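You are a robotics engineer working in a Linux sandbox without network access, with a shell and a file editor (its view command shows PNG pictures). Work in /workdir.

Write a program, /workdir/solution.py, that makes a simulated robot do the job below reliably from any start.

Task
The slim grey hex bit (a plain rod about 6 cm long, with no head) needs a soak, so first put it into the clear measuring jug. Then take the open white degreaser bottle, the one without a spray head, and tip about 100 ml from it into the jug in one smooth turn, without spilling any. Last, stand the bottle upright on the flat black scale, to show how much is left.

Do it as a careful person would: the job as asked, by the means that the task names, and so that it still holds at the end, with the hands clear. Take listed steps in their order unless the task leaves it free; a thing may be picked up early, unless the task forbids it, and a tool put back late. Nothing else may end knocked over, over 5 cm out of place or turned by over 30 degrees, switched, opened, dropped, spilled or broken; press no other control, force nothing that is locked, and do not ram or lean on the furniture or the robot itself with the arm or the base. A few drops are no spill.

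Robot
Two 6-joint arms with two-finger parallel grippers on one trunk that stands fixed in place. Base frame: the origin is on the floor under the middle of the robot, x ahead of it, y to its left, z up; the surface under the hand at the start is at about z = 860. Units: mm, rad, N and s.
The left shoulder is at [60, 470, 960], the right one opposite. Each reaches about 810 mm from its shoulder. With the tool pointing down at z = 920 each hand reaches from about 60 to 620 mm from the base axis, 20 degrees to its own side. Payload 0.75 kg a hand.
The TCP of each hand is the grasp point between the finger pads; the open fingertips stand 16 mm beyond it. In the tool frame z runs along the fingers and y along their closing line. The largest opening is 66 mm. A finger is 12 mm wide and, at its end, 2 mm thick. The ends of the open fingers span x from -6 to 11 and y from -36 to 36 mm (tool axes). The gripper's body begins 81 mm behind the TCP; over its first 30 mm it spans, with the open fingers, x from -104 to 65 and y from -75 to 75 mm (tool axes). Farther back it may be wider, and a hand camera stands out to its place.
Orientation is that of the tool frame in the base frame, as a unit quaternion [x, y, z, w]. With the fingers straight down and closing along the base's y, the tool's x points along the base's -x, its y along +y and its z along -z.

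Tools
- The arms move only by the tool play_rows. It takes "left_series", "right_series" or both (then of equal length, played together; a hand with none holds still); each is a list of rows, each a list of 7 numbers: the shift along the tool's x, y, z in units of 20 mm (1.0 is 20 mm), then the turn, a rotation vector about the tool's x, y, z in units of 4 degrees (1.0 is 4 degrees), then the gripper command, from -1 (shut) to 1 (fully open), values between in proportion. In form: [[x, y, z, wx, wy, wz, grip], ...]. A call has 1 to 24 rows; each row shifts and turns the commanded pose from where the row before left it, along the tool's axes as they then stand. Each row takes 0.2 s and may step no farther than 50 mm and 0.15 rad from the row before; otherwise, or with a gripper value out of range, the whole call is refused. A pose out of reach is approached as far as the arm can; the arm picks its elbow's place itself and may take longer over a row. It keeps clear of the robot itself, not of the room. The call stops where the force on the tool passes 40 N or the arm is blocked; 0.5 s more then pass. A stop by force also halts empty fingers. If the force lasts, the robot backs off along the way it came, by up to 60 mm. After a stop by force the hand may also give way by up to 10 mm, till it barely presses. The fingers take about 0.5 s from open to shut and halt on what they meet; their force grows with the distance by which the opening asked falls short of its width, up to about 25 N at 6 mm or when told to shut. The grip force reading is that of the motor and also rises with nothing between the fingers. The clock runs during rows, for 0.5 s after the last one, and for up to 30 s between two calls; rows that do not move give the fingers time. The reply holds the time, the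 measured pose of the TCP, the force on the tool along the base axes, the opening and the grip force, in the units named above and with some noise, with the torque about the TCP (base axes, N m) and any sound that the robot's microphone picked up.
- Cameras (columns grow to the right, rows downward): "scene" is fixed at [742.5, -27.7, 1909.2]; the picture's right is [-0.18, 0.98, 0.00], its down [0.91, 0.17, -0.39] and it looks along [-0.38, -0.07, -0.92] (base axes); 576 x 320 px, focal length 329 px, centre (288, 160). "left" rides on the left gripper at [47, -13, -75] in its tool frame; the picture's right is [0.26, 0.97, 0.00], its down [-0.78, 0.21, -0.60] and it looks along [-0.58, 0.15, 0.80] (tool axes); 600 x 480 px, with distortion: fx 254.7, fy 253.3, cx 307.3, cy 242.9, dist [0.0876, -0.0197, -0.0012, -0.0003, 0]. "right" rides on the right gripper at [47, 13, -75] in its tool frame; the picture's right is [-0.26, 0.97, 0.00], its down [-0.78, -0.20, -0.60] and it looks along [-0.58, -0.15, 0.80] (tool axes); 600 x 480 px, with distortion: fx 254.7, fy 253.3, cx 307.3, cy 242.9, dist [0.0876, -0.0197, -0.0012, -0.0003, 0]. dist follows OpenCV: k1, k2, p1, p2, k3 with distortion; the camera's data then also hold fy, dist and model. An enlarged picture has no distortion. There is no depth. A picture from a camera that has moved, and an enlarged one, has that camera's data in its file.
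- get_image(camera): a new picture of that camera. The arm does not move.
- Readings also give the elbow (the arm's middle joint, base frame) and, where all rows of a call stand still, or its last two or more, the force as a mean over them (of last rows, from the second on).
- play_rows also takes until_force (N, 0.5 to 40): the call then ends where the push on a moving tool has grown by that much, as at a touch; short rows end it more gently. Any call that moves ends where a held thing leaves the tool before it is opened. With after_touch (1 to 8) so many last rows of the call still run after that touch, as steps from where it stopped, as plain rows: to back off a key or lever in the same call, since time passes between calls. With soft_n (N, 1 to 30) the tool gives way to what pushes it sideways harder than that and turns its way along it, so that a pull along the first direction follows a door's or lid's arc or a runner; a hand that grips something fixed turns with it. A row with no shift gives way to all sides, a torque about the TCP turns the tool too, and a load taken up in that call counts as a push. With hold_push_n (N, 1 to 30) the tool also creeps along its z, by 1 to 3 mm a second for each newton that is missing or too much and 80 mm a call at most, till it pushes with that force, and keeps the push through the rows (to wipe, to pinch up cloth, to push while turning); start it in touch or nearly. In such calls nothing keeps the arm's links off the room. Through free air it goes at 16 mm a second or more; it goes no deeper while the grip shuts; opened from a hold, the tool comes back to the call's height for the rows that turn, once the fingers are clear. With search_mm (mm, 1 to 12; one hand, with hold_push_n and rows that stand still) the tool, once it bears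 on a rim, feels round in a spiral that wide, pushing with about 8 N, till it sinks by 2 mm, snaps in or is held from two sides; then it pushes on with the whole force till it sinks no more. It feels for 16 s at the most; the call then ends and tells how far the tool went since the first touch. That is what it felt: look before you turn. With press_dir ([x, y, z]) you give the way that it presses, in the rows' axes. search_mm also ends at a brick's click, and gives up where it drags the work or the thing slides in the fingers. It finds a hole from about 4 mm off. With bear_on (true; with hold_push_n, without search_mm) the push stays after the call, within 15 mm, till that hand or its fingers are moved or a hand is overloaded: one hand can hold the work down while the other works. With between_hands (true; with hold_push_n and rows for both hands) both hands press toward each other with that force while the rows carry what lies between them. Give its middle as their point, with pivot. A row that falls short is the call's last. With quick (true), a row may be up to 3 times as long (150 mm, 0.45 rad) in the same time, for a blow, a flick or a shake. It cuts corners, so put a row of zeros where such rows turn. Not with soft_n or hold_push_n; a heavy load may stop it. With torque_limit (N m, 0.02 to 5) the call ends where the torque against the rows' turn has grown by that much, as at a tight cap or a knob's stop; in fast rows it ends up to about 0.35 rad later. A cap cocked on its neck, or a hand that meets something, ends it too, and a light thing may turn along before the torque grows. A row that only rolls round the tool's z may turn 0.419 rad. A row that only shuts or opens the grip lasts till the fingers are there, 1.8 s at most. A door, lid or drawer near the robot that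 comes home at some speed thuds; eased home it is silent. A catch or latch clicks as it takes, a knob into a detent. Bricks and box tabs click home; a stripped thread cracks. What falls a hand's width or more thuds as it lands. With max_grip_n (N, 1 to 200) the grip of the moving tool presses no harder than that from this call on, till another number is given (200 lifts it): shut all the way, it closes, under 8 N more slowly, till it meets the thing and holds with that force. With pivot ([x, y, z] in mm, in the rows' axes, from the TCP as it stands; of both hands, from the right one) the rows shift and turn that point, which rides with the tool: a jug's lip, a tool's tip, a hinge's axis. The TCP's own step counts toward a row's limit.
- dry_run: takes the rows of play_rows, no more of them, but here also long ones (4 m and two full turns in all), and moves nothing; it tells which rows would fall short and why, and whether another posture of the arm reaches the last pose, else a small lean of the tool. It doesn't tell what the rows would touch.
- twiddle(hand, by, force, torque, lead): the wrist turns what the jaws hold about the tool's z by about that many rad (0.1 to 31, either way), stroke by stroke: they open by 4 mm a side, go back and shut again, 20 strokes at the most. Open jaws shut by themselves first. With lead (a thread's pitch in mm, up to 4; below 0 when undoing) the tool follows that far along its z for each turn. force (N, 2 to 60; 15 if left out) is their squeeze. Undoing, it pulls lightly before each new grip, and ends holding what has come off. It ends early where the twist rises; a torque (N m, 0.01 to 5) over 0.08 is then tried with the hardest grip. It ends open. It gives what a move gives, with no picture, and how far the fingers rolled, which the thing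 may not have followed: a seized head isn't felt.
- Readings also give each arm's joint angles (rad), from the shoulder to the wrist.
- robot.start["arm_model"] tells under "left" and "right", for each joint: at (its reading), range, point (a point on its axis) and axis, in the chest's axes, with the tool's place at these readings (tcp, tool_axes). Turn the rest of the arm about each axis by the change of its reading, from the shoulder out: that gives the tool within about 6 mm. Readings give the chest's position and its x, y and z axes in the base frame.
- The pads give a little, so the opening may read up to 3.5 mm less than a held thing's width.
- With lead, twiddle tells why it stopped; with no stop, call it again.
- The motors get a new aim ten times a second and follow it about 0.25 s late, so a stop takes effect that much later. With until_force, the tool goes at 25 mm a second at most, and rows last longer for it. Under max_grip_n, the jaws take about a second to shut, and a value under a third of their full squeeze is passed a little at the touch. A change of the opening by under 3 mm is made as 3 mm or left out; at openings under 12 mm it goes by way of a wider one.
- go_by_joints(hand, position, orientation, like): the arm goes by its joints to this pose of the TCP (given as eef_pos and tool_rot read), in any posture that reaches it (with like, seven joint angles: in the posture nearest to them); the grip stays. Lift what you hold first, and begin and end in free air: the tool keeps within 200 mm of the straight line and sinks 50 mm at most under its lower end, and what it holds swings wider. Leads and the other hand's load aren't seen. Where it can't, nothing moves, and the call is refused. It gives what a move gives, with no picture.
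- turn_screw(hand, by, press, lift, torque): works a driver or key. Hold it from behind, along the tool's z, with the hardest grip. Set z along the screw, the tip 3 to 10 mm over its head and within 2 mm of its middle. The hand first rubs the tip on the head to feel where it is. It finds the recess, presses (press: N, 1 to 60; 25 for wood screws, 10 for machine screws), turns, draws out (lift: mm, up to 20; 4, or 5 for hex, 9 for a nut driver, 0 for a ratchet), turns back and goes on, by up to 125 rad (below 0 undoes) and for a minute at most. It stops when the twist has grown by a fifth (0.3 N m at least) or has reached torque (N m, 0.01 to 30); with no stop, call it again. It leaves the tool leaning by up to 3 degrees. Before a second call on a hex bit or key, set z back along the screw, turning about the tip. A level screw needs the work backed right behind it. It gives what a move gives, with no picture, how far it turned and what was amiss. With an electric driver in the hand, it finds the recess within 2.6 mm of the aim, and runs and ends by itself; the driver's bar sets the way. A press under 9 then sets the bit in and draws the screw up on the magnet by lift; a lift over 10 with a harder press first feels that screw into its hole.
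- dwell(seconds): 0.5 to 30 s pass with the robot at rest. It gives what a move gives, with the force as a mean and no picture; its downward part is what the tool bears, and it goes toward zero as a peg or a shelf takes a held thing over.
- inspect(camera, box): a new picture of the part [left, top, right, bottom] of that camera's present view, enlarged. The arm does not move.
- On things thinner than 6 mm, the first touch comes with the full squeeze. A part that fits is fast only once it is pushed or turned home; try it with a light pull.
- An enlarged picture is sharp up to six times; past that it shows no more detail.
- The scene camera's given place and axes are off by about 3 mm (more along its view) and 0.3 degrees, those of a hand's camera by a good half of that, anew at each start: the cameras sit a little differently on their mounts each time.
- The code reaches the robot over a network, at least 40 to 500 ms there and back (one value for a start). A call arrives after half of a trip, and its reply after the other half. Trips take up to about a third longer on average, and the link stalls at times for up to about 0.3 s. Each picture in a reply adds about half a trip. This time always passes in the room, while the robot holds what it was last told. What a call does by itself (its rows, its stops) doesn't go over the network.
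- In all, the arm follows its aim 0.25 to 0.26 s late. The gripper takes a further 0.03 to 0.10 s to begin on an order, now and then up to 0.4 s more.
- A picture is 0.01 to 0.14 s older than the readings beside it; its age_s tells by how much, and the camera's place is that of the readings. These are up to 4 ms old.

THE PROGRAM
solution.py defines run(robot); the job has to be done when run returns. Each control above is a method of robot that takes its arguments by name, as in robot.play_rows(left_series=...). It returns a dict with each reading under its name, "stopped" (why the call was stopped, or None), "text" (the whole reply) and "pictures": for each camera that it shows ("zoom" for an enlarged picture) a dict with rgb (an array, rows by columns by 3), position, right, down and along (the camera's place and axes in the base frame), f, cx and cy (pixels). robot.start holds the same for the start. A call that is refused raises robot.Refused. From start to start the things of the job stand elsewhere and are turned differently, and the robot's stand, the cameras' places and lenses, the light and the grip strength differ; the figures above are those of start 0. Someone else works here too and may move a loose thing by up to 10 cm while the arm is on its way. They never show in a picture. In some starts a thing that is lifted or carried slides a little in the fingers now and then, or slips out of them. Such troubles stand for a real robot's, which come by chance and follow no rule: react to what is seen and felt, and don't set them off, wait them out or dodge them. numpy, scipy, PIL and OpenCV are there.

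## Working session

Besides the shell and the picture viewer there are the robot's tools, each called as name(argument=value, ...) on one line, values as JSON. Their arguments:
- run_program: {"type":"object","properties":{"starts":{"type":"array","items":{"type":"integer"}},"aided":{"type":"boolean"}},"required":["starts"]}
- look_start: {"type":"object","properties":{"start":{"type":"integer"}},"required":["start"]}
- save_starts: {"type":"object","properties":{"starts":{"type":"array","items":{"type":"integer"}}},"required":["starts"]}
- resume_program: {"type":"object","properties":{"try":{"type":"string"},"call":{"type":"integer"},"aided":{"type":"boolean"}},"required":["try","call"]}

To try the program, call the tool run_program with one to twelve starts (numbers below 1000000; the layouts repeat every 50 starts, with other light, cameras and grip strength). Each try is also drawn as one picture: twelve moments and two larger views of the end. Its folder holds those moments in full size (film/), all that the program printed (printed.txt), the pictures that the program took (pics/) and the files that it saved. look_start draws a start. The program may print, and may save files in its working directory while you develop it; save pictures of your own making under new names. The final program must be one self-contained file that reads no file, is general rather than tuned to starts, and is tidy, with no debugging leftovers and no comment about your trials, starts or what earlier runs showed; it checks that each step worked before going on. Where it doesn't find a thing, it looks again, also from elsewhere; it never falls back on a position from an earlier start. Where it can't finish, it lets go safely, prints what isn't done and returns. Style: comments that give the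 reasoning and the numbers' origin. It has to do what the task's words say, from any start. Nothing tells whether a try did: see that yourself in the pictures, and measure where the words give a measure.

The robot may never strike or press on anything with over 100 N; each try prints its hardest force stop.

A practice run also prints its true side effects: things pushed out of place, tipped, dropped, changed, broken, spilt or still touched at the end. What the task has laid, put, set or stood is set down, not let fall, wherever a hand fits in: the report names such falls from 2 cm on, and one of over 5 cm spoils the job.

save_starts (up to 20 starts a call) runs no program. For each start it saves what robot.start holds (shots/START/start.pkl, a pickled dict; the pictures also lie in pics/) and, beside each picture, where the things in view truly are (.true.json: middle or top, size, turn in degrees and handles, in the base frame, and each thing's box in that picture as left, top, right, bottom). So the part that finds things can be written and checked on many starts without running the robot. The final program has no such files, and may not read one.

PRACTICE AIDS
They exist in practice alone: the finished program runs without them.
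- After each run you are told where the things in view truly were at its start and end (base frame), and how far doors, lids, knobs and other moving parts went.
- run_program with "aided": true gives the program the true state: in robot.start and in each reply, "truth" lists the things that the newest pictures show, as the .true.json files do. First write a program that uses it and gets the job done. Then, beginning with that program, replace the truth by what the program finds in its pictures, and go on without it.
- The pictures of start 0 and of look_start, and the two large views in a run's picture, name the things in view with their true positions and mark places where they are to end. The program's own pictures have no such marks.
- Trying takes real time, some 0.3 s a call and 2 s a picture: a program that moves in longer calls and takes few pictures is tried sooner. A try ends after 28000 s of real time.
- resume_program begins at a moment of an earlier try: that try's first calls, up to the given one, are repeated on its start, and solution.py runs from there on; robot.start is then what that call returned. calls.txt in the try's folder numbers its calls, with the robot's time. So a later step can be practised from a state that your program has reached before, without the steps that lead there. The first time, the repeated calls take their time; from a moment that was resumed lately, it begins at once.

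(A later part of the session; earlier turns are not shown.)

```bash
cd /workdir && cat src/c_arm.py src/d_room.py
```

```text
# ----------------------------------------------------------------------------------------- arms

# From robot.start["arm_model"]. Joints: turn, shoulder, elbow, forearm roll, wrist bend, tool roll.
UPPER_ARM, FOREARM, HAND_LENGTH = np.array([60.0, 0.0, 300.0]), 300.0, 200.0
# The wrist stays bent one way, away from the straight posture in which both rolls would race.
JOINT_RANGE = np.array([(-3.05, 3.05), (-1.0, 1.22), (0.40, 3.1), (-3.05, 3.05), (0.16, 2.19), (-3.05, 3.05)]).T
PARKED = np.array([0.0, -0.34, 1.58, 0.0, 1.9, 0.0])  # hand down, 30 cm over the bench, off to its side
FULL_GAP = 66.0


def arm_points(shoulder, joints):
    """Elbow, wrist and tool pose for joint angles."""
    q = np.moveaxis(joints, -1, 0)
    elbow = shoulder + about(2, q[0]) @ about(1, q[1]) @ UPPER_ARM
    forearm = about(2, q[0]) @ about(1, q[1] + q[2])
    wrist = elbow + FOREARM * forearm[..., 2]
    axes = forearm @ about(2, q[3]) @ about(1, q[4]) @ about(2, q[5])
    return elbow, wrist, Pose(wrist + HAND_LENGTH * axes[..., 2], axes)


def arm_joints(shoulder, pose):
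    """Joint angles for tool poses, elbow up. Out of reach the elbow comes out straight, so out of range."""
    wrist = pose.at - HAND_LENGTH * pose.axes[..., 2] - shoulder
    span, upper = norm(wrist), norm(UPPER_ARM)
    slope = np.arctan2(norm(wrist[..., :2]), wrist[..., 2])
    at_shoulder = np.arccos(np.clip((upper ** 2 + span ** 2 - FOREARM ** 2) / (2 * upper * span), -1, 1))
    at_wrist = np.arccos(np.clip((FOREARM ** 2 + span ** 2 - upper ** 2) / (2 * FOREARM * span), -1, 1))
    lean, forearm = slope - at_shoulder - np.arctan2(UPPER_ARM[0], UPPER_ARM[2]), slope + at_wrist
    m = np.swapaxes(about(2, heading_of(wrist)) @ about(1, forearm), -1, -2) @ pose.axes
    return np.stack([heading_of(wrist), lean, forearm - lean, heading_of(m[..., 2]),
                     np.arccos(np.clip(m[..., 2, 2], -1, 1)), np.arctan2(m[..., 2, 1], -m[..., 2, 0])], -1)


def tool_axes(heading, pitch, roll):
    """A tool that points along a heading and so far below level; at roll 0 its camera is underneath."""
    return about(2, heading) @ about(1, np.pi / 2 + np.asarray(pitch)) @ about(2, roll)


def between(start, end, step=8.0):
    """Poses along the straight way from one pose to another."""
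    rotation = turn_of(end.axes @ start.axes.T)
    shares = np.linspace(0, 1, 2 + int(max(norm(end.at - start.at), 150 * norm(rotation)) / step))[:, None]
    return Pose(start.at + shares * (end.at - start.at), turn(shares * rotation) @ start.axes)


def shifted(pose, shift):
    return Pose(pose.at + shift, pose.axes)


class Arm:
    """One arm. Its joints and poses are the true ones: the readings plus offsets found by looking."""

    def __init__(self, robot, side):
        self.robot, self.side = robot, side
        self.shoulder = np.array([60.0, 470.0 if side == "left" else -470.0, 960.0])
        self.reply = robot.start
        self.aim = self.read_pose  # the commanded pose, from which the next row counts
        self.opening = FULL_GAP  # the commanded gap
        self.offsets = np.zeros(6)
        self.mount = np.zeros(3)  # where the camera truly sits, against its given place, in tool axes
        self.located = False
        # Friction and weight: how far each joint's command must lead it to move it down and up.
        self.lead = np.array([(-3, -42, -10, -7, -5, -5), (3, -3, 3, 5, 4, 5)]) / 1000

    def reading(self, name):
        return self.reply[f"{self.side}_{name}"]

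    @property
    def gap(self):
        return self.reading("finger_gap")

    @property
    def read_pose(self):
        return Pose(np.array(self.reading("eef_pos"), float), Rotation.from_quat(self.reading("tool_rot")).as_matrix())

    @property
    def joints(self):
        return self.solve(self.read_pose) + self.offsets

    @property
    def pose(self):
        return self.tool(self.joints)

    def tool(self, joints):
        return arm_points(self.shoulder, joints)[2]

    def solve(self, poses):
        return arm_joints(self.shoulder, poses)

    def reaches(self, joints, spare=0.07):
        """Whether the joints stay in range; the spare is for the command's lead and later corrections."""
        read = joints - self.offsets
        return np.all((read > JOINT_RANGE[0] + spare) & (read < JOINT_RANGE[1] - spare), -1)

    def can_follow(self, path, spare=0.07):
        return self.reaches(path, spare).all() and np.abs(np.diff(path, axis=0)).max(initial=0) < 0.4

    def correct(self, true_pose):
        """Takes the least change of the offsets that explains where the tool is seen to be."""
        def miss(joints):
            pose = self.tool(joints)
            return np.r_[true_pose.at - pose.at, 200 * turn_of(true_pose.axes @ pose.axes.T)]

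        for _ in range(2):
            joints = self.joints
            now = miss(joints)
            slopes = np.stack([(now - miss(joints + d)) * 1e4 for d in np.eye(6) / 1e4], 1)
            self.offsets = self.offsets + np.linalg.solve(slopes.T @ slopes + 900 * np.eye(6), slopes.T @ now)

    def view(self, picture):
        """A picture of this hand, with the camera where it is believed to be."""
        view, read, true = View(picture), self.read_pose, self.pose
        local = (view.at - read.at) @ read.axes + self.mount
        return view.moved(true.at + true.axes @ local - view.at, true.axes @ read.axes.T)

    def play(self, aims, **options):
        """Sends commanded poses as rows. Returns whether a force stopped them."""
        for first in range(0, len(aims), 24):
            rows = []
            for aim in aims[first:first + 24]:
                shift = (aim.at - self.aim.at) @ self.aim.axes / 20
                rotation = np.degrees(turn_of(self.aim.axes.T @ aim.axes)) / 4
                rows.append([*map(float, shift), *map(float, rotation), 2 * self.opening / FULL_GAP - 1])
                self.aim = aim
            self.reply = self.robot.play_rows(**{f"{self.side}_series": rows}, **options)
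            if self.reply["stopped"]:
                NOTE("stopped", self.reply["stopped"])
                self.aim = self.read_pose  # a stop leaves the command where the hand is
                return True
            if np.abs(self.solve(self.aim) - self.solve(self.read_pose))[:3].max() > 0.13:
                self.settle_at(self.solve(self.read_pose))
                raise Trouble(f"the {self.side} arm fell short of its way")
        return False

    def settle_at(self, read_joints):
        """A move by the robot's own planner, after which the command is known again."""
        self.aim = self.tool(read_joints)
        mirror = np.array([-1, 1, 1, -1, 1, -1]) if self.side == "left" else 1
        self.reply = self.robot.go_by_joints(hand=self.side, position=self.aim.at.tolist(),
                                             orientation=Rotation.from_matrix(self.aim.axes).as_quat().tolist(),
                                             like=np.insert(read_joints * mirror, 2, 0).tolist())

    def follow(self, path, step=25.0, rows=None, **options):
        """Moves along a path of joint angles, easing in and out, by about `step` mm a row at most."""
        if not self.can_follow(path, 0.0):
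            raise Trouble(f"the way is out of the {self.side} arm's reach")
        poses = self.tool(path)
        turns = norm(turn_of(poses.axes[1:] @ np.swapaxes(poses.axes[:-1], 1, 2)))
        way = np.r_[0, np.cumsum(np.maximum(norm(np.diff(poses.at, axis=0)), 230 * turns) + 1e-9)]
        count = rows or int(way[-1] / step + min(3, way[-1] / 8)) + 1
        pace = np.minimum(np.minimum(np.arange(count) + 1, count - np.arange(count)), 4)
        stations = np.stack([np.interp(np.cumsum(pace) / pace.sum() * way[-1], way, q) for q in path.T], 1)
        before = self.joints
        lead, aims, heading = self.solve(self.aim) - before + self.offsets, [], np.zeros(6)
        for last, station in zip([before, *stations], stations):
            heading = np.where(np.abs(station - last) > 0.001, np.sign(station - last), heading)
            wanted = np.where(heading > 0, self.lead[1], np.where(heading < 0, self.lead[0], lead))
            lead = lead + np.clip(wanted - lead, -0.02, 0.02) if len(stations) > 1 else wanted
            aims.append(self.tool(station - self.offsets + lead))
        stopped = self.play(aims, **options)
        if not stopped:  # a joint that has just moved shows the lead that it needs in this posture
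            moved = (self.joints - before) * heading > 0.002
            short = (stations[-1] - self.joints) * (heading != 0)
            for j in np.flatnonzero(heading):
                way_up = int(heading[j] > 0)
                change = np.clip(lead[j] + short[j] - self.lead[way_up, j], -0.02, 0.02)
                self.lead[way_up, j] += change
                self.lead[1 - way_up, j] += change / 2 * moved[j]
            LEAD(self, heading, short)
        return stopped

    def go(self, path, step=25.0, rows=None):
        if self.follow(path, step, rows):
            raise Trouble(f"the {self.side} hand was stopped on its way")

    def line_to(self, pose, step=15.0, within=None):
        """Moves the tool straight to a pose; with `within`, creeps on till it is that near."""
        for _ in range(4 if within else 1):
            self.go(self.solve(between(self.pose, pose)), step)
            if within and norm(self.pose.at - pose.at) < within:
                break
        NOTE("line", self.side, self.pose.at - pose.at, np.degrees(turn_of(self.pose.axes @ pose.axes.T)), _)

    def ease(self):
        """Takes the strain off the joints, which otherwise creep on by some millimetres."""
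        self.play([self.tool(self.joints - self.offsets + self.lead.mean(0))])

    def grip(self, opening, **options):
        self.opening = opening
        self.play([self.aim] * 4, **options)


# ------------------------------------------------------------------------------- keeping clear

CLUTTER = 50.0  # the small parts on the bench are no higher
CAMERA_AT = np.array([47.0, 13.0, -75.0])  # on the right hand, in tool axes; mirrored on the left
CAMERA_LOOKS = np.array([-0.58, -0.15, 0.80])


def box_points(low, high, spacing=14):
    """Points on the faces of a box, close enough that nothing on the bench fits between them."""
    lines = [np.linspace(a, b, 2 + int((b - a) / spacing)) for a, b in zip(low, high)]
    points = np.stack(np.meshgrid(*lines), -1).reshape(-1, 3)
    return points[np.any((points == low) | (points == high), axis=1)]


# Rail, motor, cable bracket and the camera (on either side), in tool axes, measured in pictures.
HAND_BODY = np.concatenate([box_points(*box) for box in (
    ((-20, -75, -96), (29, 75, -71)), ((-40, -20, -130), (8, 20, -96)),
    ((-112, -25, -135), (-65, 25, -92)), ((34, -26, -90), (62, 26, -62)))])
# Slices of a finger: z, lowest and highest x, thickness.
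FINGER = np.array([(16, -2, 8, 3), (0, -7, 11, 10), (-14, -12, 14, 17), (-30, -18, 22, 22),
                   (-42, -24, 27, 27), (-55, -27, 27, 28)], float)
BOTTLE_SKIN = np.concatenate([ring(bottle_radius(z), z, 14)[0] for z in (*range(2, 135, 14), 140, 155, 172, 188)])


def finger_points(gap):
    return np.array([(x, side * (gap / 2 + out), z) for z, low, high, thick in FINGER
                     for x in (low, (low + high) / 2, high) for out in (0, thick) for side in (1, -1)])


def arm_balls(arm, joints, carried):
    """Centres and radii of balls that make up hand and arm; `carried` are more points in tool axes."""
    elbow, wrist, tool = arm_points(arm.shoulder, joints)
    hand = place(tool, np.r_[HAND_BODY, carried])
    root = tool.at - 125 * tool.axes[..., 2]
    links = [np.moveaxis(np.linspace(a, b, n), 0, -2) for a, b, n in ((root, wrist, 5), (wrist, elbow, 12))]
    return np.concatenate([hand, *links], -2), np.r_[np.zeros(hand.shape[-2]), [30] * 5, [36] * 12]


def to_segment(radial, height, start, end):
    """The distance to a straight piece of a round body's wall."""
    dr, dz = end[0] - start[0], end[1] - start[1]
    share = np.clip(((radial - start[0]) * dr + (height - start[1]) * dz) / (dr * dr + dz * dz), 0, 1)
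    return np.hypot(radial - start[0] - share * dr, height - start[1] - share * dz)


def to_box(points, low, high):
    return norm(np.maximum(np.maximum(low - points, points - high), 0))


# An obstacle is a function that gives the distances of points from it.

def jug_obstacle(jug, hollow=False):
    def distance(points):
        local = (points - jug.at) @ jug.axes
        radial, height = norm(local[..., :2]), local[..., 2]
        wall = to_segment(radial, height, (JUG_BASE, 0), (JUG_RIM, JUG_HEIGHT)) - 1
        handle = to_box(local, np.array([JUG_RIM - 4, -JUG_HANDLE_HALF, 25]),
                        np.array([JUG_HANDLE_END, JUG_HANDLE_HALF, 135]))
        if hollow:
            return np.minimum(wall, handle)
        inside = radial < JUG_BASE + (JUG_RIM - JUG_BASE) * height / JUG_HEIGHT
        spout = to_box(local, np.array([-JUG_SPOUT_END, -12, 120]), np.array([-JUG_BASE, 12, JUG_HEIGHT]))
        return np.minimum(np.where(inside, height - JUG_HEIGHT, wall), np.minimum(handle, spout))
    return distance


def bottle_obstacle(bottle):
    corners = [(BOTTLE_RADIUS, 0), (BOTTLE_RADIUS, 132), (FLANGE_RADIUS, 164), (FLANGE_RADIUS, BOTTLE_HEIGHT),
               (0, BOTTLE_HEIGHT)]

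    def distance(points):
        radial, height = norm((points - bottle.at)[..., :2]), points[..., 2] - bottle.at[2]
        wall = np.min([to_segment(radial, height, a, b) for a, b in zip(corners, corners[1:])], 0)
        return np.where(radial < bottle_radius(height), -wall, wall)
    return distance


def balls_obstacle(centres, radii):
    """The other arm, or all that it sweeps; 15 mm more, as the robot shuns its own parts."""
    tree = cKDTree(centres.reshape(-1, 3))
    sizes = np.r_[np.broadcast_to(radii, centres.shape[:-1]).ravel(), 0]

    def distance(points):
        gaps, nearest = tree.query(points, distance_upper_bound=130)
        return gaps - sizes[nearest] - 15
    return distance


def floor_obstacle(height):
    return lambda points: points[..., 2] - BENCH - height


def far_side_obstacle(scale):
    """Tall things stand behind the scale, and the camera's mast stands at the robot's middle."""
    return lambda points: np.minimum(scale.at[0] + 135 - points[..., 0], norm(points[..., :2]) - 90)


def clearance(arm, joints, carried, obstacles):
    """For each posture, the least distance of hand, arm and load from the obstacles."""
    centres, radii = arm_balls(arm, joints, carried)
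    return np.min([(obstacle(centres) - radii).min(-1) for obstacle in obstacles], 0)


def joint_path(*stations):
    """Evenly through the given postures, in steps that move the hand by about a centimetre."""
    return np.concatenate([np.linspace(a, b, 2 + int(norm((b - a) * [50, 50, 35, 20, 20, 10])))
                           for a, b in zip(stations, stations[1:])])


def free_way(arm, start, goal, carried, obstacles):
    """A path between two postures: direct if that is clear, else with the arm raised at either end."""
    ends = clearance(arm, np.array([start, goal]), carried, obstacles)
    raised = lambda joints, by: np.maximum(joints - [0, by, by / 3, 0, 0, 0], np.minimum(joints, JOINT_RANGE[0] + 0.15))
    for first, last in sorted(itertools.product((0, 0.2, 0.45, 0.8), repeat=2), key=sum):
        path = joint_path(start, raised(start, first), raised(goal, last), goal)
        gaps, at = clearance(arm, path, carried, obstacles), arm.tool(path).at
        needed = np.minimum(ends[0] + norm(at - at[0]) / 10, ends[1] + norm(at - at[-1]) / 10) - 2
        if np.all(gaps > np.minimum(needed, 30)):
            return path
    return None


def combinations(**choices):
    """Every combination of the choices, as one array for each."""
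    return [grid.ravel() for grid in np.meshgrid(*choices.values(), indexing="ij")]


def viewpoints(arm, eyes, target, obstacles):
    """Postures with the camera at one of the eyes and the target in the part of the picture that the
    fingers leave free, as (clearance, joints), the best first."""
    mirror = np.array([1, -1 if arm.side == "left" else 1, 1])
    index, swing, pitch, roll = combinations(
        index=np.arange(len(eyes)), swing=np.radians(np.arange(-180, 180, 20)),
        pitch=np.radians([0, 15, 30, 45, 60, 75, 90]), roll=(0, np.pi))
    axes = tool_axes(heading_of(target - arm.shoulder) + swing, pitch, roll)
    sight = np.einsum("ni,nij->nj", unit(target - eyes[index]), axes)
    joints = arm.solve(Pose(eyes[index] - axes @ (CAMERA_AT * mirror), axes))
    off = np.degrees(np.arccos(sight @ unit(CAMERA_LOOKS * mirror + [0.15, 0, 0.1])))
    fit = arm.reaches(joints, 0.12) & (off < 17)
    if not fit.any():
        return []
    gaps = clearance(arm, joints[fit], finger_points(FULL_GAP), obstacles)
    merit = np.minimum(gaps, 25) - off[fit] / 3 - norm(joints[fit] - PARKED)
    return [(gaps[k], joints[fit][k]) for k in np.argsort(-merit) if gaps[k] > 8]


# ------------------------------------------------------------------------ ways to hold and move

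BIT_OPENING = 28.0  # 8 mm to spare on each side of the bit, and narrow enough for the jug
Grip = namedtuple("Grip", "arm path held")  # the path ends at the thing; held is its pose in tool axes


def relative(pose, frame):
    return Pose((pose.at - frame.at) @ frame.axes, frame.axes.T @ pose.axes)


def tool_for(poses, held):
    """The tool poses that bring a held thing to the given poses."""
    axes = poses.axes @ held.axes.T
    return Pose(poses.at - axes @ held.at, axes)


def bit_points(held):
    return place(held, box_points((-BIT_LENGTH / 2, -6, 0), (BIT_LENGTH / 2, 6, BIT_THICKNESS)))


def bit_grips(arm, bit, obstacles):
    """Grips across the bit with the fingertips on the bench, as (merit, grip). The tool may lean
    along the bit, for reach and to keep its wide rail away from the jug and the bottle."""
    flip, swing, pitch, roll, cant, along = combinations(
        flip=(0, np.pi), swing=np.radians([0, -12, 12, -24, 24]), pitch=np.radians([90, 75, 62, 48]),
        roll=(0, np.pi), cant=np.radians([0, -12, 12]), along=(-18, 0, 18))
    heading = heading_of(bit.axes[:, 0]) + flip
    axes = turn(level(heading) * cant[:, None]) @ tool_axes(heading + swing, pitch, roll)
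    fingers = finger_points(BIT_OPENING)
    at = bit.at + along[:, None] * level(heading) - axes @ [3, 0, 11]  # the middle of the pads' ends
    at[:, 2] = BENCH - (axes[:, 2] @ fingers.T).min(1)
    backs = np.linspace(70, 0, 8)[:, None]
    paths = arm.solve(Pose(at[:, None] - backs * axes[:, None, :, 2], axes[:, None].repeat(len(backs), 1)))
    under_body = at[:, 2] - BENCH + (axes[:, 2] @ HAND_BODY.T).min(1)
    grips = []
    for k in np.flatnonzero(arm.reaches(paths, 0.1).all(1) & (under_body > 10)):
        gap = clearance(arm, paths[k, ::2][::-1], fingers, obstacles).min()
        gap = min(gap, clearance(arm, paths[k, -1], fingers, obstacles))
        # Leaning, and gripping the near end, lets the bit hang deepest in the jug.
        hang = np.cos(pitch[k]) * (BIT_LENGTH / 2 - along[k])
        merit = min(gap, 25) + min(under_body[k], 25) / 3 + hang / 8 - 20 * abs(swing[k]) - 35 * abs(cant[k])
        if gap > 6 and arm.can_follow(paths[k]):
            lying = Pose(bit.at, about(2, heading[k] + swing[k]))  # the pads turn it into line with them
            grips.append((merit, Grip(arm, paths[k], relative(lying, Pose(at[k], axes[k])))))
    return grips


def way_into_jug(arm, carried, jug, obstacles):
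    """A path from over the jug straight down into it, as deep as the hand fits; or None."""
    swing, pitch, aside, ahead = combinations(swing=np.radians(np.arange(-180, 180, 20)), pitch=np.radians([90, 80, 68]),
                                              aside=(0, -12, 12), ahead=(0, 12))
    radial = heading_of(jug.at - arm.shoulder)
    axes = turn(level(radial + np.pi / 2) * (pitch - np.pi / 2)[:, None]) @ tool_axes(radial + swing, np.pi / 2, 0)
    middle = jug.at + aside[:, None] * axes[..., 0] * [1, 1, 0] + ahead[:, None] * level(radial)
    lowest = (axes[:, 2] @ carried.T).min(1)
    obstacles = obstacles + [jug_obstacle(jug, hollow=True)]
    for depth in (52, 38, 22, 5):
        heights = np.linspace(JUG_HEIGHT + 25 - lowest, JUG_HEIGHT - depth, 14).T[..., None]
        paths = arm.solve(Pose(middle[:, None] + heights * UP, axes[:, None].repeat(14, 1)))
        usable = np.flatnonzero(arm.reaches(paths, 0.1).all(1))
        if len(usable):
            gaps = clearance(arm, paths[usable][:, [4, 7, 10, 13]], carried, obstacles).min(1)
            best = np.argmax(np.minimum(gaps, 16) - 2 * np.abs(swing[usable]))
            if gaps[best] > 11 and arm.can_follow(paths[usable[best]]):
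                return paths[usable[best]]
    return None


# The bottle is 70 mm wide and the jaws open 66, so it is taken by the neck, from the side and with
# the camera on top. The pads go between the ring (172 mm up) and the lip (188 mm), so that they
# lie flat and stay dry. A pose of the held bottle has its x along the tool's heading.
NECK_GRIP_HEIGHT = 179.3
NECK_IN_TOOL = np.array([2.3, 0.0, 7.0])  # the pads' middle, near enough the tips to clear the ring
CARRY_HEIGHT = CLUTTER + 15
# The heading is given as a swing from the line to the shoulder. Its sign cannot change while the
# bottle is held: at no swing a joint would have to pass its stop.
SWINGS = np.radians([25, 18, 35, 48, 62])


def neck_hold(pitch):
    axes = tool_axes(0.0, pitch, np.pi)
    return relative(Pose(np.zeros(3), np.eye(3)), Pose(NECK_GRIP_HEIGHT * UP - axes @ NECK_IN_TOOL, axes))


def upright(arm, feet, swings):
    return Pose(feet, about(2, heading_of(feet - arm.shoulder) + swings))


def bottle_load(held):
    return np.r_[finger_points(2 * NECK_RADIUS), place(held, BOTTLE_SKIN)]


def neck_path(arm, foot, swing, held, back=75):
    """The straight way of the open hand to the neck of a bottle that stands there."""
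    end = tool_for(upright(arm, foot, swing), held)
    return arm.solve(between(shifted(end, -back * end.axes[:, 2] + 0.15 * back * UP), end))


def standing_paths(arm, foot, sign, held, obstacles):
    """The swings at which the hand can take the bottle from there or leave it there, with their paths."""
    options = []
    for swing in sign * SWINGS:
        path = neck_path(arm, foot, swing, held)
        lifted = arm.solve(tool_for(upright(arm, foot * [1, 1, 0] + (BENCH + CARRY_HEIGHT) * UP, swing), held))
        if arm.can_follow(path) and arm.reaches(lifted):
            options.append((clearance(arm, path, finger_points(FULL_GAP), obstacles).min(), swing, path))
    return [(swing, path) for gap, swing, path in sorted(options, key=lambda o: -min(o[0], 25)) if gap > 10]


def carry_path(arm, held, start, end, obstacles):
    """A path for the upright bottle between two (foot, swing) states: straight if that is clear,
    else with the least detour, and only as the last resort up over the jug."""
    (a, swing_a), (b, swing_b) = start, end
    across = np.cross(UP, unit(b - a))
    routes = [[a, a + share * (b - a) + side * across, b]
              for side in (0, 50, -50, 100, -100, 160, -160, 230, -230) for share in (0.5, 0.2, 0.8)]
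    high = (BENCH + JUG_HEIGHT + 35) * UP
    routes.append([a, a * [1, 1, 0] + high, b * [1, 1, 0] + high, b])
    for route in routes:
        feet = np.concatenate([np.linspace(p, q, 2 + int(norm(q - p) / 12)) for p, q in zip(route, route[1:])])
        path = arm.solve(tool_for(upright(arm, feet, np.linspace(swing_a, swing_b, len(feet))), held))
        if arm.can_follow(path, 0.05):
            gaps = clearance(arm, path, bottle_load(held), obstacles)
            if gaps.min() > min(18, gaps[0] - 3, gaps[-1] - 3):
                return path
    return None


# Pouring: the bottle starts upright beside the jug and turns about the tool's heading, so that its
# weight bears on the pads' faces and cannot twist it between them.
Pour = namedtuple("Pour", "jug heading side")
STEEPEST = np.radians(108)
# Tilts in degrees, and the mouth's distance from the jug's axis and its height at each. The flank
# keeps 2 cm from the rim. The mouth ends short of the middle, as the stream carries on, and so high
# that the gripper's rail, then on end, just clears the rim.
POUR_WAY = np.array([(0, 128, BOTTLE_HEIGHT + CARRY_HEIGHT), (30, 78, 252), (45, 42, 249), (56, 18, 243),
                     (70, 15, 230), (90, 15, 220)]).T


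def pouring(pour, tilts):
    """The bottle's poses at these tilts."""
    tilts = np.asarray(tilts, float)[..., None]
    toward = level(pour.heading + pour.side * np.pi / 2)
    short, height = (np.interp(np.degrees(tilts), POUR_WAY[0], column) for column in POUR_WAY[1:])
    mouth = pour.jug.at - short * toward + height * UP
    axes = turn(np.cross(UP, toward) * tilts) @ about(2, pour.heading)
    return Pose(mouth - BOTTLE_HEIGHT * axes[..., 2], axes)


def pour_start(arm, pour):
    """The (foot, swing) state in which a pour begins and ends."""
    foot = pouring(pour, 0.0).at
    return foot, pour.heading - heading_of(foot - arm.shoulder)


def pours(arm, sign, held, jug, obstacles):
    """The pours that the arm can make with this hold, each with its whole path, the best first."""
    options = []
    for swing, side in itertools.product(sign * np.radians([20, 30, 42, 55, 70]), (1, -1)):
        pour = Pour(jug, heading_of(jug.at - arm.shoulder) + swing, side)
        path = arm.solve(tool_for(pouring(pour, np.linspace(0, STEEPEST, 30)), held))
        if arm.can_follow(path, 0.09) and pour_start(arm, pour)[1] * sign > 0:
            gap = clearance(arm, path, bottle_load(held), obstacles).min()
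            if gap > 10:
                options.append((min(gap, 20) - norm(pour_start(arm, pour)[0] - arm.pose.at) / 40, pour, path))
    return [option[1:] for option in sorted(options, key=lambda option: -option[0])]
```

```bash
cd /workdir && cat src/e_job.py dev/x1.py dev/dbg.py dev/new.py dev/mk.sh
```

```text
# -------------------------------------------------------------------------------------- the job

FINDERS = {"bit": find_bit, "jug": find_jug, "bottle": find_bottle, "scale": find_scale}
WORK_AREA = (180, -520), (800, 480)  # where a hand could take or leave a thing


def area_round(pose, half):
    return pose.at[:2] - half, pose.at[:2] + half


def free_of_fingers(view, arm):
    """1 where the fingers do not cover a hand camera's picture."""
    free, fingers = np.ones(view.rgb.shape[:2], np.float32), finger_points(arm.gap)
    for side in (1, -1):
        pixels = view.project(place(arm.pose, fingers[(fingers[:, 1] * side > 0) & (fingers[:, 2] > -45)]))
        cv2.fillConvexPoly(free, cv2.convexHull(np.clip(pixels, -9000, 9000).astype(np.int32)), 0)
    return free


class Job:
    def __init__(self, robot):
        self.robot = robot
        self.arms = [Arm(robot, "left"), Arm(robot, "right")]
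        self.scene = View(robot.start["pictures"]["scene"])
        self.map = None
        self.things = {}  # where each thing last stood
        self.grip = None  # the grip on what a hand holds now
        self.holding = None  # and that thing's name
        self.bit_is_in = False

    # ---- looking

    def other(self, arm):
        return self.arms[1 - self.arms.index(arm)]

    def zoom(self, camera, box):
        return self.robot.inspect(camera=camera, box=box)["pictures"]["zoom"]

    def scene_zoom(self, point, radius):
        return View(self.zoom("scene", self.scene.box_round(point, radius)))

    def hand_zoom(self, arm, view, point, radius):
        return arm.view(self.zoom(arm.side, view.box_round(point, radius)))

    def look(self, arm):
        """A picture from a hand, which also corrects where the hand is believed to be."""
        picture = self.robot.get_image(camera=arm.side)["pictures"][arm.side]
        view = arm.view(picture)
        found = self.map.locate(view, 0.5 if arm.located else 1.0)
        NOTE("look", arm.side, *((found[0], np.degrees(turn_of(found[1]))) if found else ("NOT LOCATED",)))
        if found is not None:
            shift, rotation = found
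            pose = arm.pose
            arm.correct(Pose(view.at + shift + rotation @ (pose.at - view.at), rotation @ pose.axes))
            arm.located = True
        return arm.view(picture)

    def survey(self):
        """With the arms out of the way, maps the bench and finds the things."""
        for arm in self.arms:
            self.park(arm)
        whole = View(self.robot.get_image(camera="scene")["pictures"]["scene"])
        wanted, size = whole.project(Sheet(*WORK_AREA, 30).points()), whole.size // 3 + [10, 6]
        corners = itertools.product(*(np.linspace(0, end, 3).astype(int) for end in whole.size - size))
        overview = stitch(whole, [View(self.zoom("scene", [*map(int, corner), *map(int, corner + size)]))
                                  for corner in corners
                                  if np.all((wanted > corner) & (wanted < corner + size), -1).sum() > 5])
        self.map = BenchMap(overview)
        missing = self.find_all(overview, [name for name in FINDERS if name != "bit" or not self.bit_is_in])
        for arm, heading in itertools.product(self.arms, (0.75, 1.15, 0.4)):
            if missing:
                missing = self.find_all(self.look_from_above(arm, heading), missing)
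                self.park(arm)
        if missing:
            raise Trouble("could not find the " + " or the ".join(missing))

    def find_all(self, view, names):
        """Notes the named things that the view shows, and returns the other names."""
        found = {name: FINDERS[name](view, WORK_AREA) for name in names}
        self.things.update({name: pose for name, pose in found.items() if pose is not None})
        return [name for name, pose in found.items() if pose is None]

    def look_from_above(self, arm, heading):
        """A look at the bench from above everything on it, turned inward by the heading."""
        self.travel(arm, np.array([-np.sign(arm.shoulder[1]) * heading, 0.0, 1.15, 0.0, 1.75, 0.0]), blind=True)
        return self.look(arm)

    def calibrate(self, arm):
        """Before a hand goes near anything: where it truly is, and where its fingers are in its picture."""
        for heading in (0.8, 1.1, 0.55):
            if arm.located:
                return
            view = self.look_from_above(arm, heading)
            fits = [fit_edges(view, lambda eye: finger_outline(arm.gap), shifted(arm.pose, arm.pose.axes @ [x, y, 0]),
                              (2, 2, 2, 0, 0, 0), reach=2) for x, y in itertools.product((0, -2, 2), repeat=2)]
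            fingers, share = max(fits, key=lambda fit: fit[1])
            NOTE("mount", (fingers.at - arm.pose.at) @ fingers.axes, share)
            if share > 0.6:
                arm.mount = arm.mount - (fingers.at - arm.pose.at) @ fingers.axes
                arm.correct(fingers)
        if not arm.located:
            raise Trouble(f"the {arm.side} hand's camera does not recognise the bench")

    def still_there(self, name, view):
        """Whether the view shows the thing; it is trouble if it shows it in a new place."""
        known = self.things[name]
        seen = FINDERS[name](view, area_round(known, 250 if name == "scale" else 170))
        if seen is None:
            return False
        turned = abs(turn_of(seen.axes @ known.axes.T)[2])
        turned = {"bottle": 0, "jug": turned}.get(name, min(turned, np.pi - turned))
        if norm(seen.at - known.at) > 10 or turned > 0.25:
            self.things[name] = seen
            raise Trouble(f"the {name} is no longer where it was")
        return True

    def confirm(self, name, hand_view=None):
        """Just before a hand closes in on a thing: it has to be seen, and its tall neighbours unmoved."""
        def from_above(thing):
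            return self.still_there(thing, self.scene_zoom(self.things[thing].at + 70 * UP, 200))

        for neighbour in {"jug", "bottle"} - {name, self.holding}:
            from_above(neighbour)
        if not (hand_view and self.still_there(name, hand_view) or from_above(name)):
            raise Trouble(f"the {name} is not to be seen")

    # ---- moving

    def obstacles(self, arm, but=(), floor=None):
        """All that an arm has to avoid, leaving out the named things and the one in hand."""
        other = self.other(arm)
        found = [balls_obstacle(*arm_balls(other, other.joints, finger_points(FULL_GAP)))]
        for name, shape in (("jug", jug_obstacle), ("bottle", bottle_obstacle), ("scale", far_side_obstacle)):
            if name in self.things and name not in but and name != self.holding:
                found.append(shape(self.things[name]))
        if self.holding == "bottle" and self.grip.arm is other:
            found.append(balls_obstacle(place(other.pose, bottle_load(self.grip.held)), 5))
        return found if floor is None else found + [floor_obstacle(floor)]

    def travel(self, arm, goal, blind=False):
        """A free move. Blind, it stays over all that can stand in the work area."""
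        if np.abs(goal - arm.joints).max() < 0.15 and goal is PARKED:
            return
        carried = finger_points(arm.gap)
        if self.holding == "bit" and self.grip.arm is arm:
            carried = np.r_[carried, bit_points(self.grip.held)]
        obstacles = self.obstacles(arm, floor=BOTTLE_HEIGHT if blind and not arm.located else CLUTTER - 30)
        path = free_way(arm, arm.joints, goal, carried, obstacles)
        if path is None:
            raise Trouble(f"the {arm.side} arm finds no free way")
        arm.go(path, 30)

    def park(self, arm):
        self.travel(arm, PARKED, blind=True)

    # ---- the bit

    def put_bit_in_jug(self):
        if self.holding is None:
            self.take_bit()
        arm = self.grip.arm
        carried = np.r_[finger_points(20), bit_points(self.grip.held)]
        path = way_into_jug(arm, carried, self.things["jug"], self.obstacles(arm, but=["jug"]))
        if path is None:
            raise Trouble("the hand does not reach into the jug")
        over, inside = arm.tool(path[0]), arm.tool(path[-1])
        self.travel(arm, path[0])
        self.confirm("jug", self.look(arm))
        arm.line_to(over, within=3)
        self.check_bit_held(arm)
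        arm.line_to(inside, step=10)
        self.check_bit_held(arm)
        arm.grip(22)
        self.holding = None
        arm.line_to(over)
        arm.grip(FULL_GAP)
        self.bit_is_in = self.bit_shows_in_jug(arm)
        if not self.bit_is_in:
            raise Trouble("the bit is not to be seen in the jug")
        self.park(arm)

    def take_bit(self):
        bit, jug = self.things["bit"], self.things["jug"]
        options = sorted((option for arm in self.arms for option in sorted(
            bit_grips(arm, bit, self.obstacles(arm)), key=lambda option: -option[0])[:6]), key=lambda option: -option[0])
        for _, grip in options:
            carried = np.r_[finger_points(20), bit_points(grip.held)]
            if way_into_jug(grip.arm, carried, jug, self.obstacles(grip.arm, but=["jug"])) is not None:
                break
        else:
            raise Trouble("no hand can bring the bit to the jug")
        arm = grip.arm
        over, down = arm.tool(grip.path[0]), arm.tool(grip.path[-1])
        NOTE("bit grip", arm.side, _, down.axes[:, 2], down.axes[:, 0])
        self.calibrate(arm)
        self.travel(arm, grip.path[0])
        self.confirm("bit", self.look(arm))
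        arm.grip(BIT_OPENING)
        arm.line_to(over, within=3)
        arm.line_to(shifted(down, 12 * UP), step=12, within=1.5)
        # The joints are soft: aiming 2 mm into the bench just rests the fingertips on it.
        arm.line_to(shifted(down, -2 * UP), step=4)
        arm.grip(0, max_grip_n=200)
        NOTE("bit gap", arm.gap, arm.pose.at - down.at, arm.reading("force"))
        self.grip, self.holding = grip, "bit"
        arm.line_to(shifted(down, 12 * UP))
        arm.line_to(over)
        self.check_bit_held(arm)

    def check_bit_held(self, arm):
        if not 6 < arm.gap < 15:  # 11.5 mm over the corners, less what the pads give
            self.holding = None
            raise Trouble("the bit is not in the fingers")

    def bit_shows_in_jug(self, arm):
        jug = self.things["jug"]
        view = self.look(arm)
        for v in (self.hand_zoom(arm, view, jug.at, 70), self.scene_zoom(jug.at, 70)):
            find_bit(v, area_round(jug, 75), JUG_FLOOR)
        return True

    # ---- the bottle

    def neck_grips(self, foot):
        """For each arm and way of holding: (arm, sign of the swing, hold, the ways to the neck)."""
        for pitch, arm, sign in itertools.product((0.0, 0.2), self.arms, (1, -1)):
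            held = neck_hold(pitch)
            paths = standing_paths(arm, foot, sign, held, self.obstacles(arm, but=["bottle"]))
            if paths:
                yield arm, sign, held, paths

    def measure_bottle(self, arm, guess):
        """The bottle's pose, tilt included, as the hand's own camera sees it; or None."""
        view = self.look(arm)
        close = self.hand_zoom(arm, view, guess.at + 150 * guess.axes[:, 2], 55)
        bottle, share = guess, 0.0
        for picture, reach in ((view, 6), (close, 2.5)):
            bottle, share = fit_edges(picture, bottle_outline, bottle, (5, 5, 5, 0.05, 0.05, 0), reach,
                                      hinge=FLANGE_HEIGHT, free=free_of_fingers(picture, arm))
        NOTE("bottle fit", bottle.at + 179 * bottle.axes[:, 2] - guess.at - 179 * guess.axes[:, 2], np.degrees(bottle.axes[:2, 2]), share)
        return bottle if share > 0.45 else None

    def take_bottle(self, arm, held, swing, path):
        self.calibrate(arm)
        self.travel(arm, path[0])
        self.confirm("bottle", self.look(arm))
        bottle = upright(arm, self.things["bottle"].at, swing)
        # Each look from nearer corrects the last; the pads have only 1.5 mm to spare up and down.
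        for back, within in ((45, 3), (20, 1.5), (0, 1.0)):
            end = tool_for(bottle, held)
            arm.line_to(shifted(end, -back * end.axes[:, 2]), step=10, within=within)
            arm.ease()
            seen = self.measure_bottle(arm, bottle)
            if seen is None or seen.axes[2, 2] < np.cos(0.1):
                raise Trouble("the bottle does not stand where the hand expects it")
            bottle = shifted(bottle, seen.at - bottle.at + NECK_GRIP_HEIGHT * (seen.axes[:, 2] - UP))
        for _ in range(3):
            miss = tool_for(bottle, held).at - arm.pose.at
            NOTE("neck miss", miss)
            if abs(miss[2]) < 0.9 and norm(miss) < 2.2:
                break
            arm.line_to(tool_for(bottle, held), within=0.8)
            arm.ease()
        arm.grip(NECK_RADIUS * 2 + 12)
        arm.grip(0, max_grip_n=200)
        NOTE("neck gap", arm.gap, arm.reading("grasp_force"))
        self.grip, self.holding = Grip(arm, path, held), "bottle"
        self.swing = swing
        self.move_bottle(bottle.at + 12 * UP)
        self.check_bottle_held()
        self.move_bottle(bottle.at * [1, 1, 0] + (BENCH + CARRY_HEIGHT) * UP)

    def held_pose(self):
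        tool = self.grip.arm.pose
        return Pose(tool.at + tool.axes @ self.grip.held.at, tool.axes @ self.grip.held.axes)

    def move_bottle(self, foot, step=10, within=None):
        arm = self.grip.arm
        arm.line_to(tool_for(upright(arm, foot, self.swing), self.grip.held), step, within)

    def check_bottle_held(self):
        """Sees how the bottle hangs in the fingers now."""
        arm = self.grip.arm
        if not 22 < arm.gap < 30:
            self.holding = None
            raise Trouble("the bottle's neck is not in the fingers")
        before = relative(self.held_pose(), arm.pose)
        view = self.look(arm)
        seen = self.measure_bottle(arm, self.held_pose())
        if seen is not None:
            self.grip = self.grip._replace(held=relative(seen, arm.pose))

    def carry(self, foot, swing):
        arm = self.grip.arm
        path = carry_path(arm, self.grip.held, (self.held_pose().at, self.swing), (foot, swing), self.obstacles(arm))
        if path is None:
            raise Trouble("there is no way to carry the bottle")
        arm.go(path, 14)
        self.swing = swing

    def set_down(self, foot):
        """Stands the bottle on the surface right under it, and draws the hand back."""
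        arm = self.grip.arm
        self.move_bottle(foot + 10 * UP, within=2.5)
        # The soft joints turn the last 3 mm into a light push; the foot is down before the jaws open.
        self.move_bottle(foot - 3 * UP, step=3)
        NOTE("down", self.held_pose().at - foot, arm.reading("force"))
        arm.ease()
        arm.grip(NECK_RADIUS * 2 + 8)
        arm.grip(FULL_GAP)
        self.things["bottle"], self.holding = Pose(foot, np.eye(3)), None
        arm.line_to(shifted(arm.pose, -75 * arm.pose.axes[:, 2] + 15 * UP))
        return self.measure_bottle(arm, self.things["bottle"])

    def pan(self):
        scale = self.things["scale"]
        return scale.at + PAN_AHEAD * scale.axes[:, 0] * np.sign(scale.axes[0, 0]) + SCALE_TOP * UP

    def carry_to_stand(self, foot):
        arm = self.grip.arm
        for swing, _ in standing_paths(arm, foot, np.sign(self.swing), self.grip.held, self.obstacles(arm)):
            return self.carry(foot * [1, 1, 0] + (BENCH + CARRY_HEIGHT) * UP, swing)
        raise Trouble("the hand cannot stand the bottle there")


def run(robot):
    job=Job(robot); job.survey(); job.put_bit_in_jug()
    pan=job.pan(); B=job.things['bottle']
    G=list(job.neck_grips(B.at)); good=[g for g in G if standing_paths(g[0],pan,g[1],g[2],job.obstacles(g[0],but=['bottle']))]
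    arm,sign,held,paths=(good or G)[0]; job.calibrate(arm); F=[]
    for off,h in((0,120),(22,110),(-22,110),(40,130)):
        top=B.at+188*UP; d=level(heading_of(B.at-arm.shoulder)+np.pi/2)
        vp=viewpoints(arm,np.array([top+h*UP+off*d]),top,job.obstacles(arm))
        NOTE('vp',off,h,len(vp))
        if vp:
            job.travel(arm,vp[0][1]); v=job.look(arm); arm.line_to(arm.tool(vp[0][1]),within=2); v=job.look(arm); F.append((dump(v),dump(job.hand_zoom(arm,v,top,24))))
    KEEP('fill',dict(views=F,bottle=tuple(B)))
    if good:
        job.take_bottle(arm,held,*paths[0]); job.carry_to_stand(pan); job.check_bottle_held(); job.confirm('scale'); job.set_down(pan); job.park(arm); job.scene_zoom(pan-[100,0,0],50)
import pickle
np.set_printoptions(precision=2,suppress=True,linewidth=200)
LOG=open('log.txt','w')
def NOTE(*a): print(*[np.round(x,2) if not isinstance(x,str) else x for x in a],file=LOG,flush=True)
def LEAD(arm,heading,short): NOTE('   lead',arm.side,'t',arm.reply['t'],heading.astype(int),(short*1000).round(),(arm.lead*1000).round().ravel())
def thing(r,name):
    for t in r.get('truth',[]):
        if t['name']==name: return t
def KEEP(name,obj): pickle.dump(obj,open(name+'.pkl','wb'))
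def dump(v): return dict(v.__dict__)
import sys,pickle,glob,json; sys.path.insert(0,'/workdir/dev')
for f in sorted(glob.glob('/workdir/src/[a-e]_*.py')): exec(compile(open(f).read(),f,'exec'))
from PIL import Image
from mont import mont; from plot import plot
np.set_printoptions(precision=2,suppress=True,linewidth=170)
def load(f):
    d=json.load(open(f+'.json')); d['rgb']=np.array(Image.open(f+'.png').convert('RGB')); return d
def tr(T,name): return [t for t in T if t['name']==name][0]
def draw(view,pose,outline,k=1,col=(255,0,0),im=None):
    im=cv2.resize(view.rgb,None,fx=k,fy=k,interpolation=cv2.INTER_CUBIC) if im is None else im
    for u in view.project(place(pose,outline((view.at-pose.at)@pose.axes)[0])):
        if np.abs(u).max()<5000: cv2.circle(im,tuple(np.round(((u+.5)*k-.5)*8).astype(int)),8,col,-1,8,3)
    return im
def NOTE(*a): print('   ',*[np.round(x,2) if not isinstance(x,str) else x for x in a])
def LEAD(*a): pass
#!/bin/bash
cd /workdir; cat src/[a-e]_*.py dev/dbg.py "$@" > solution.py; python3 -m py_compile solution.py
```

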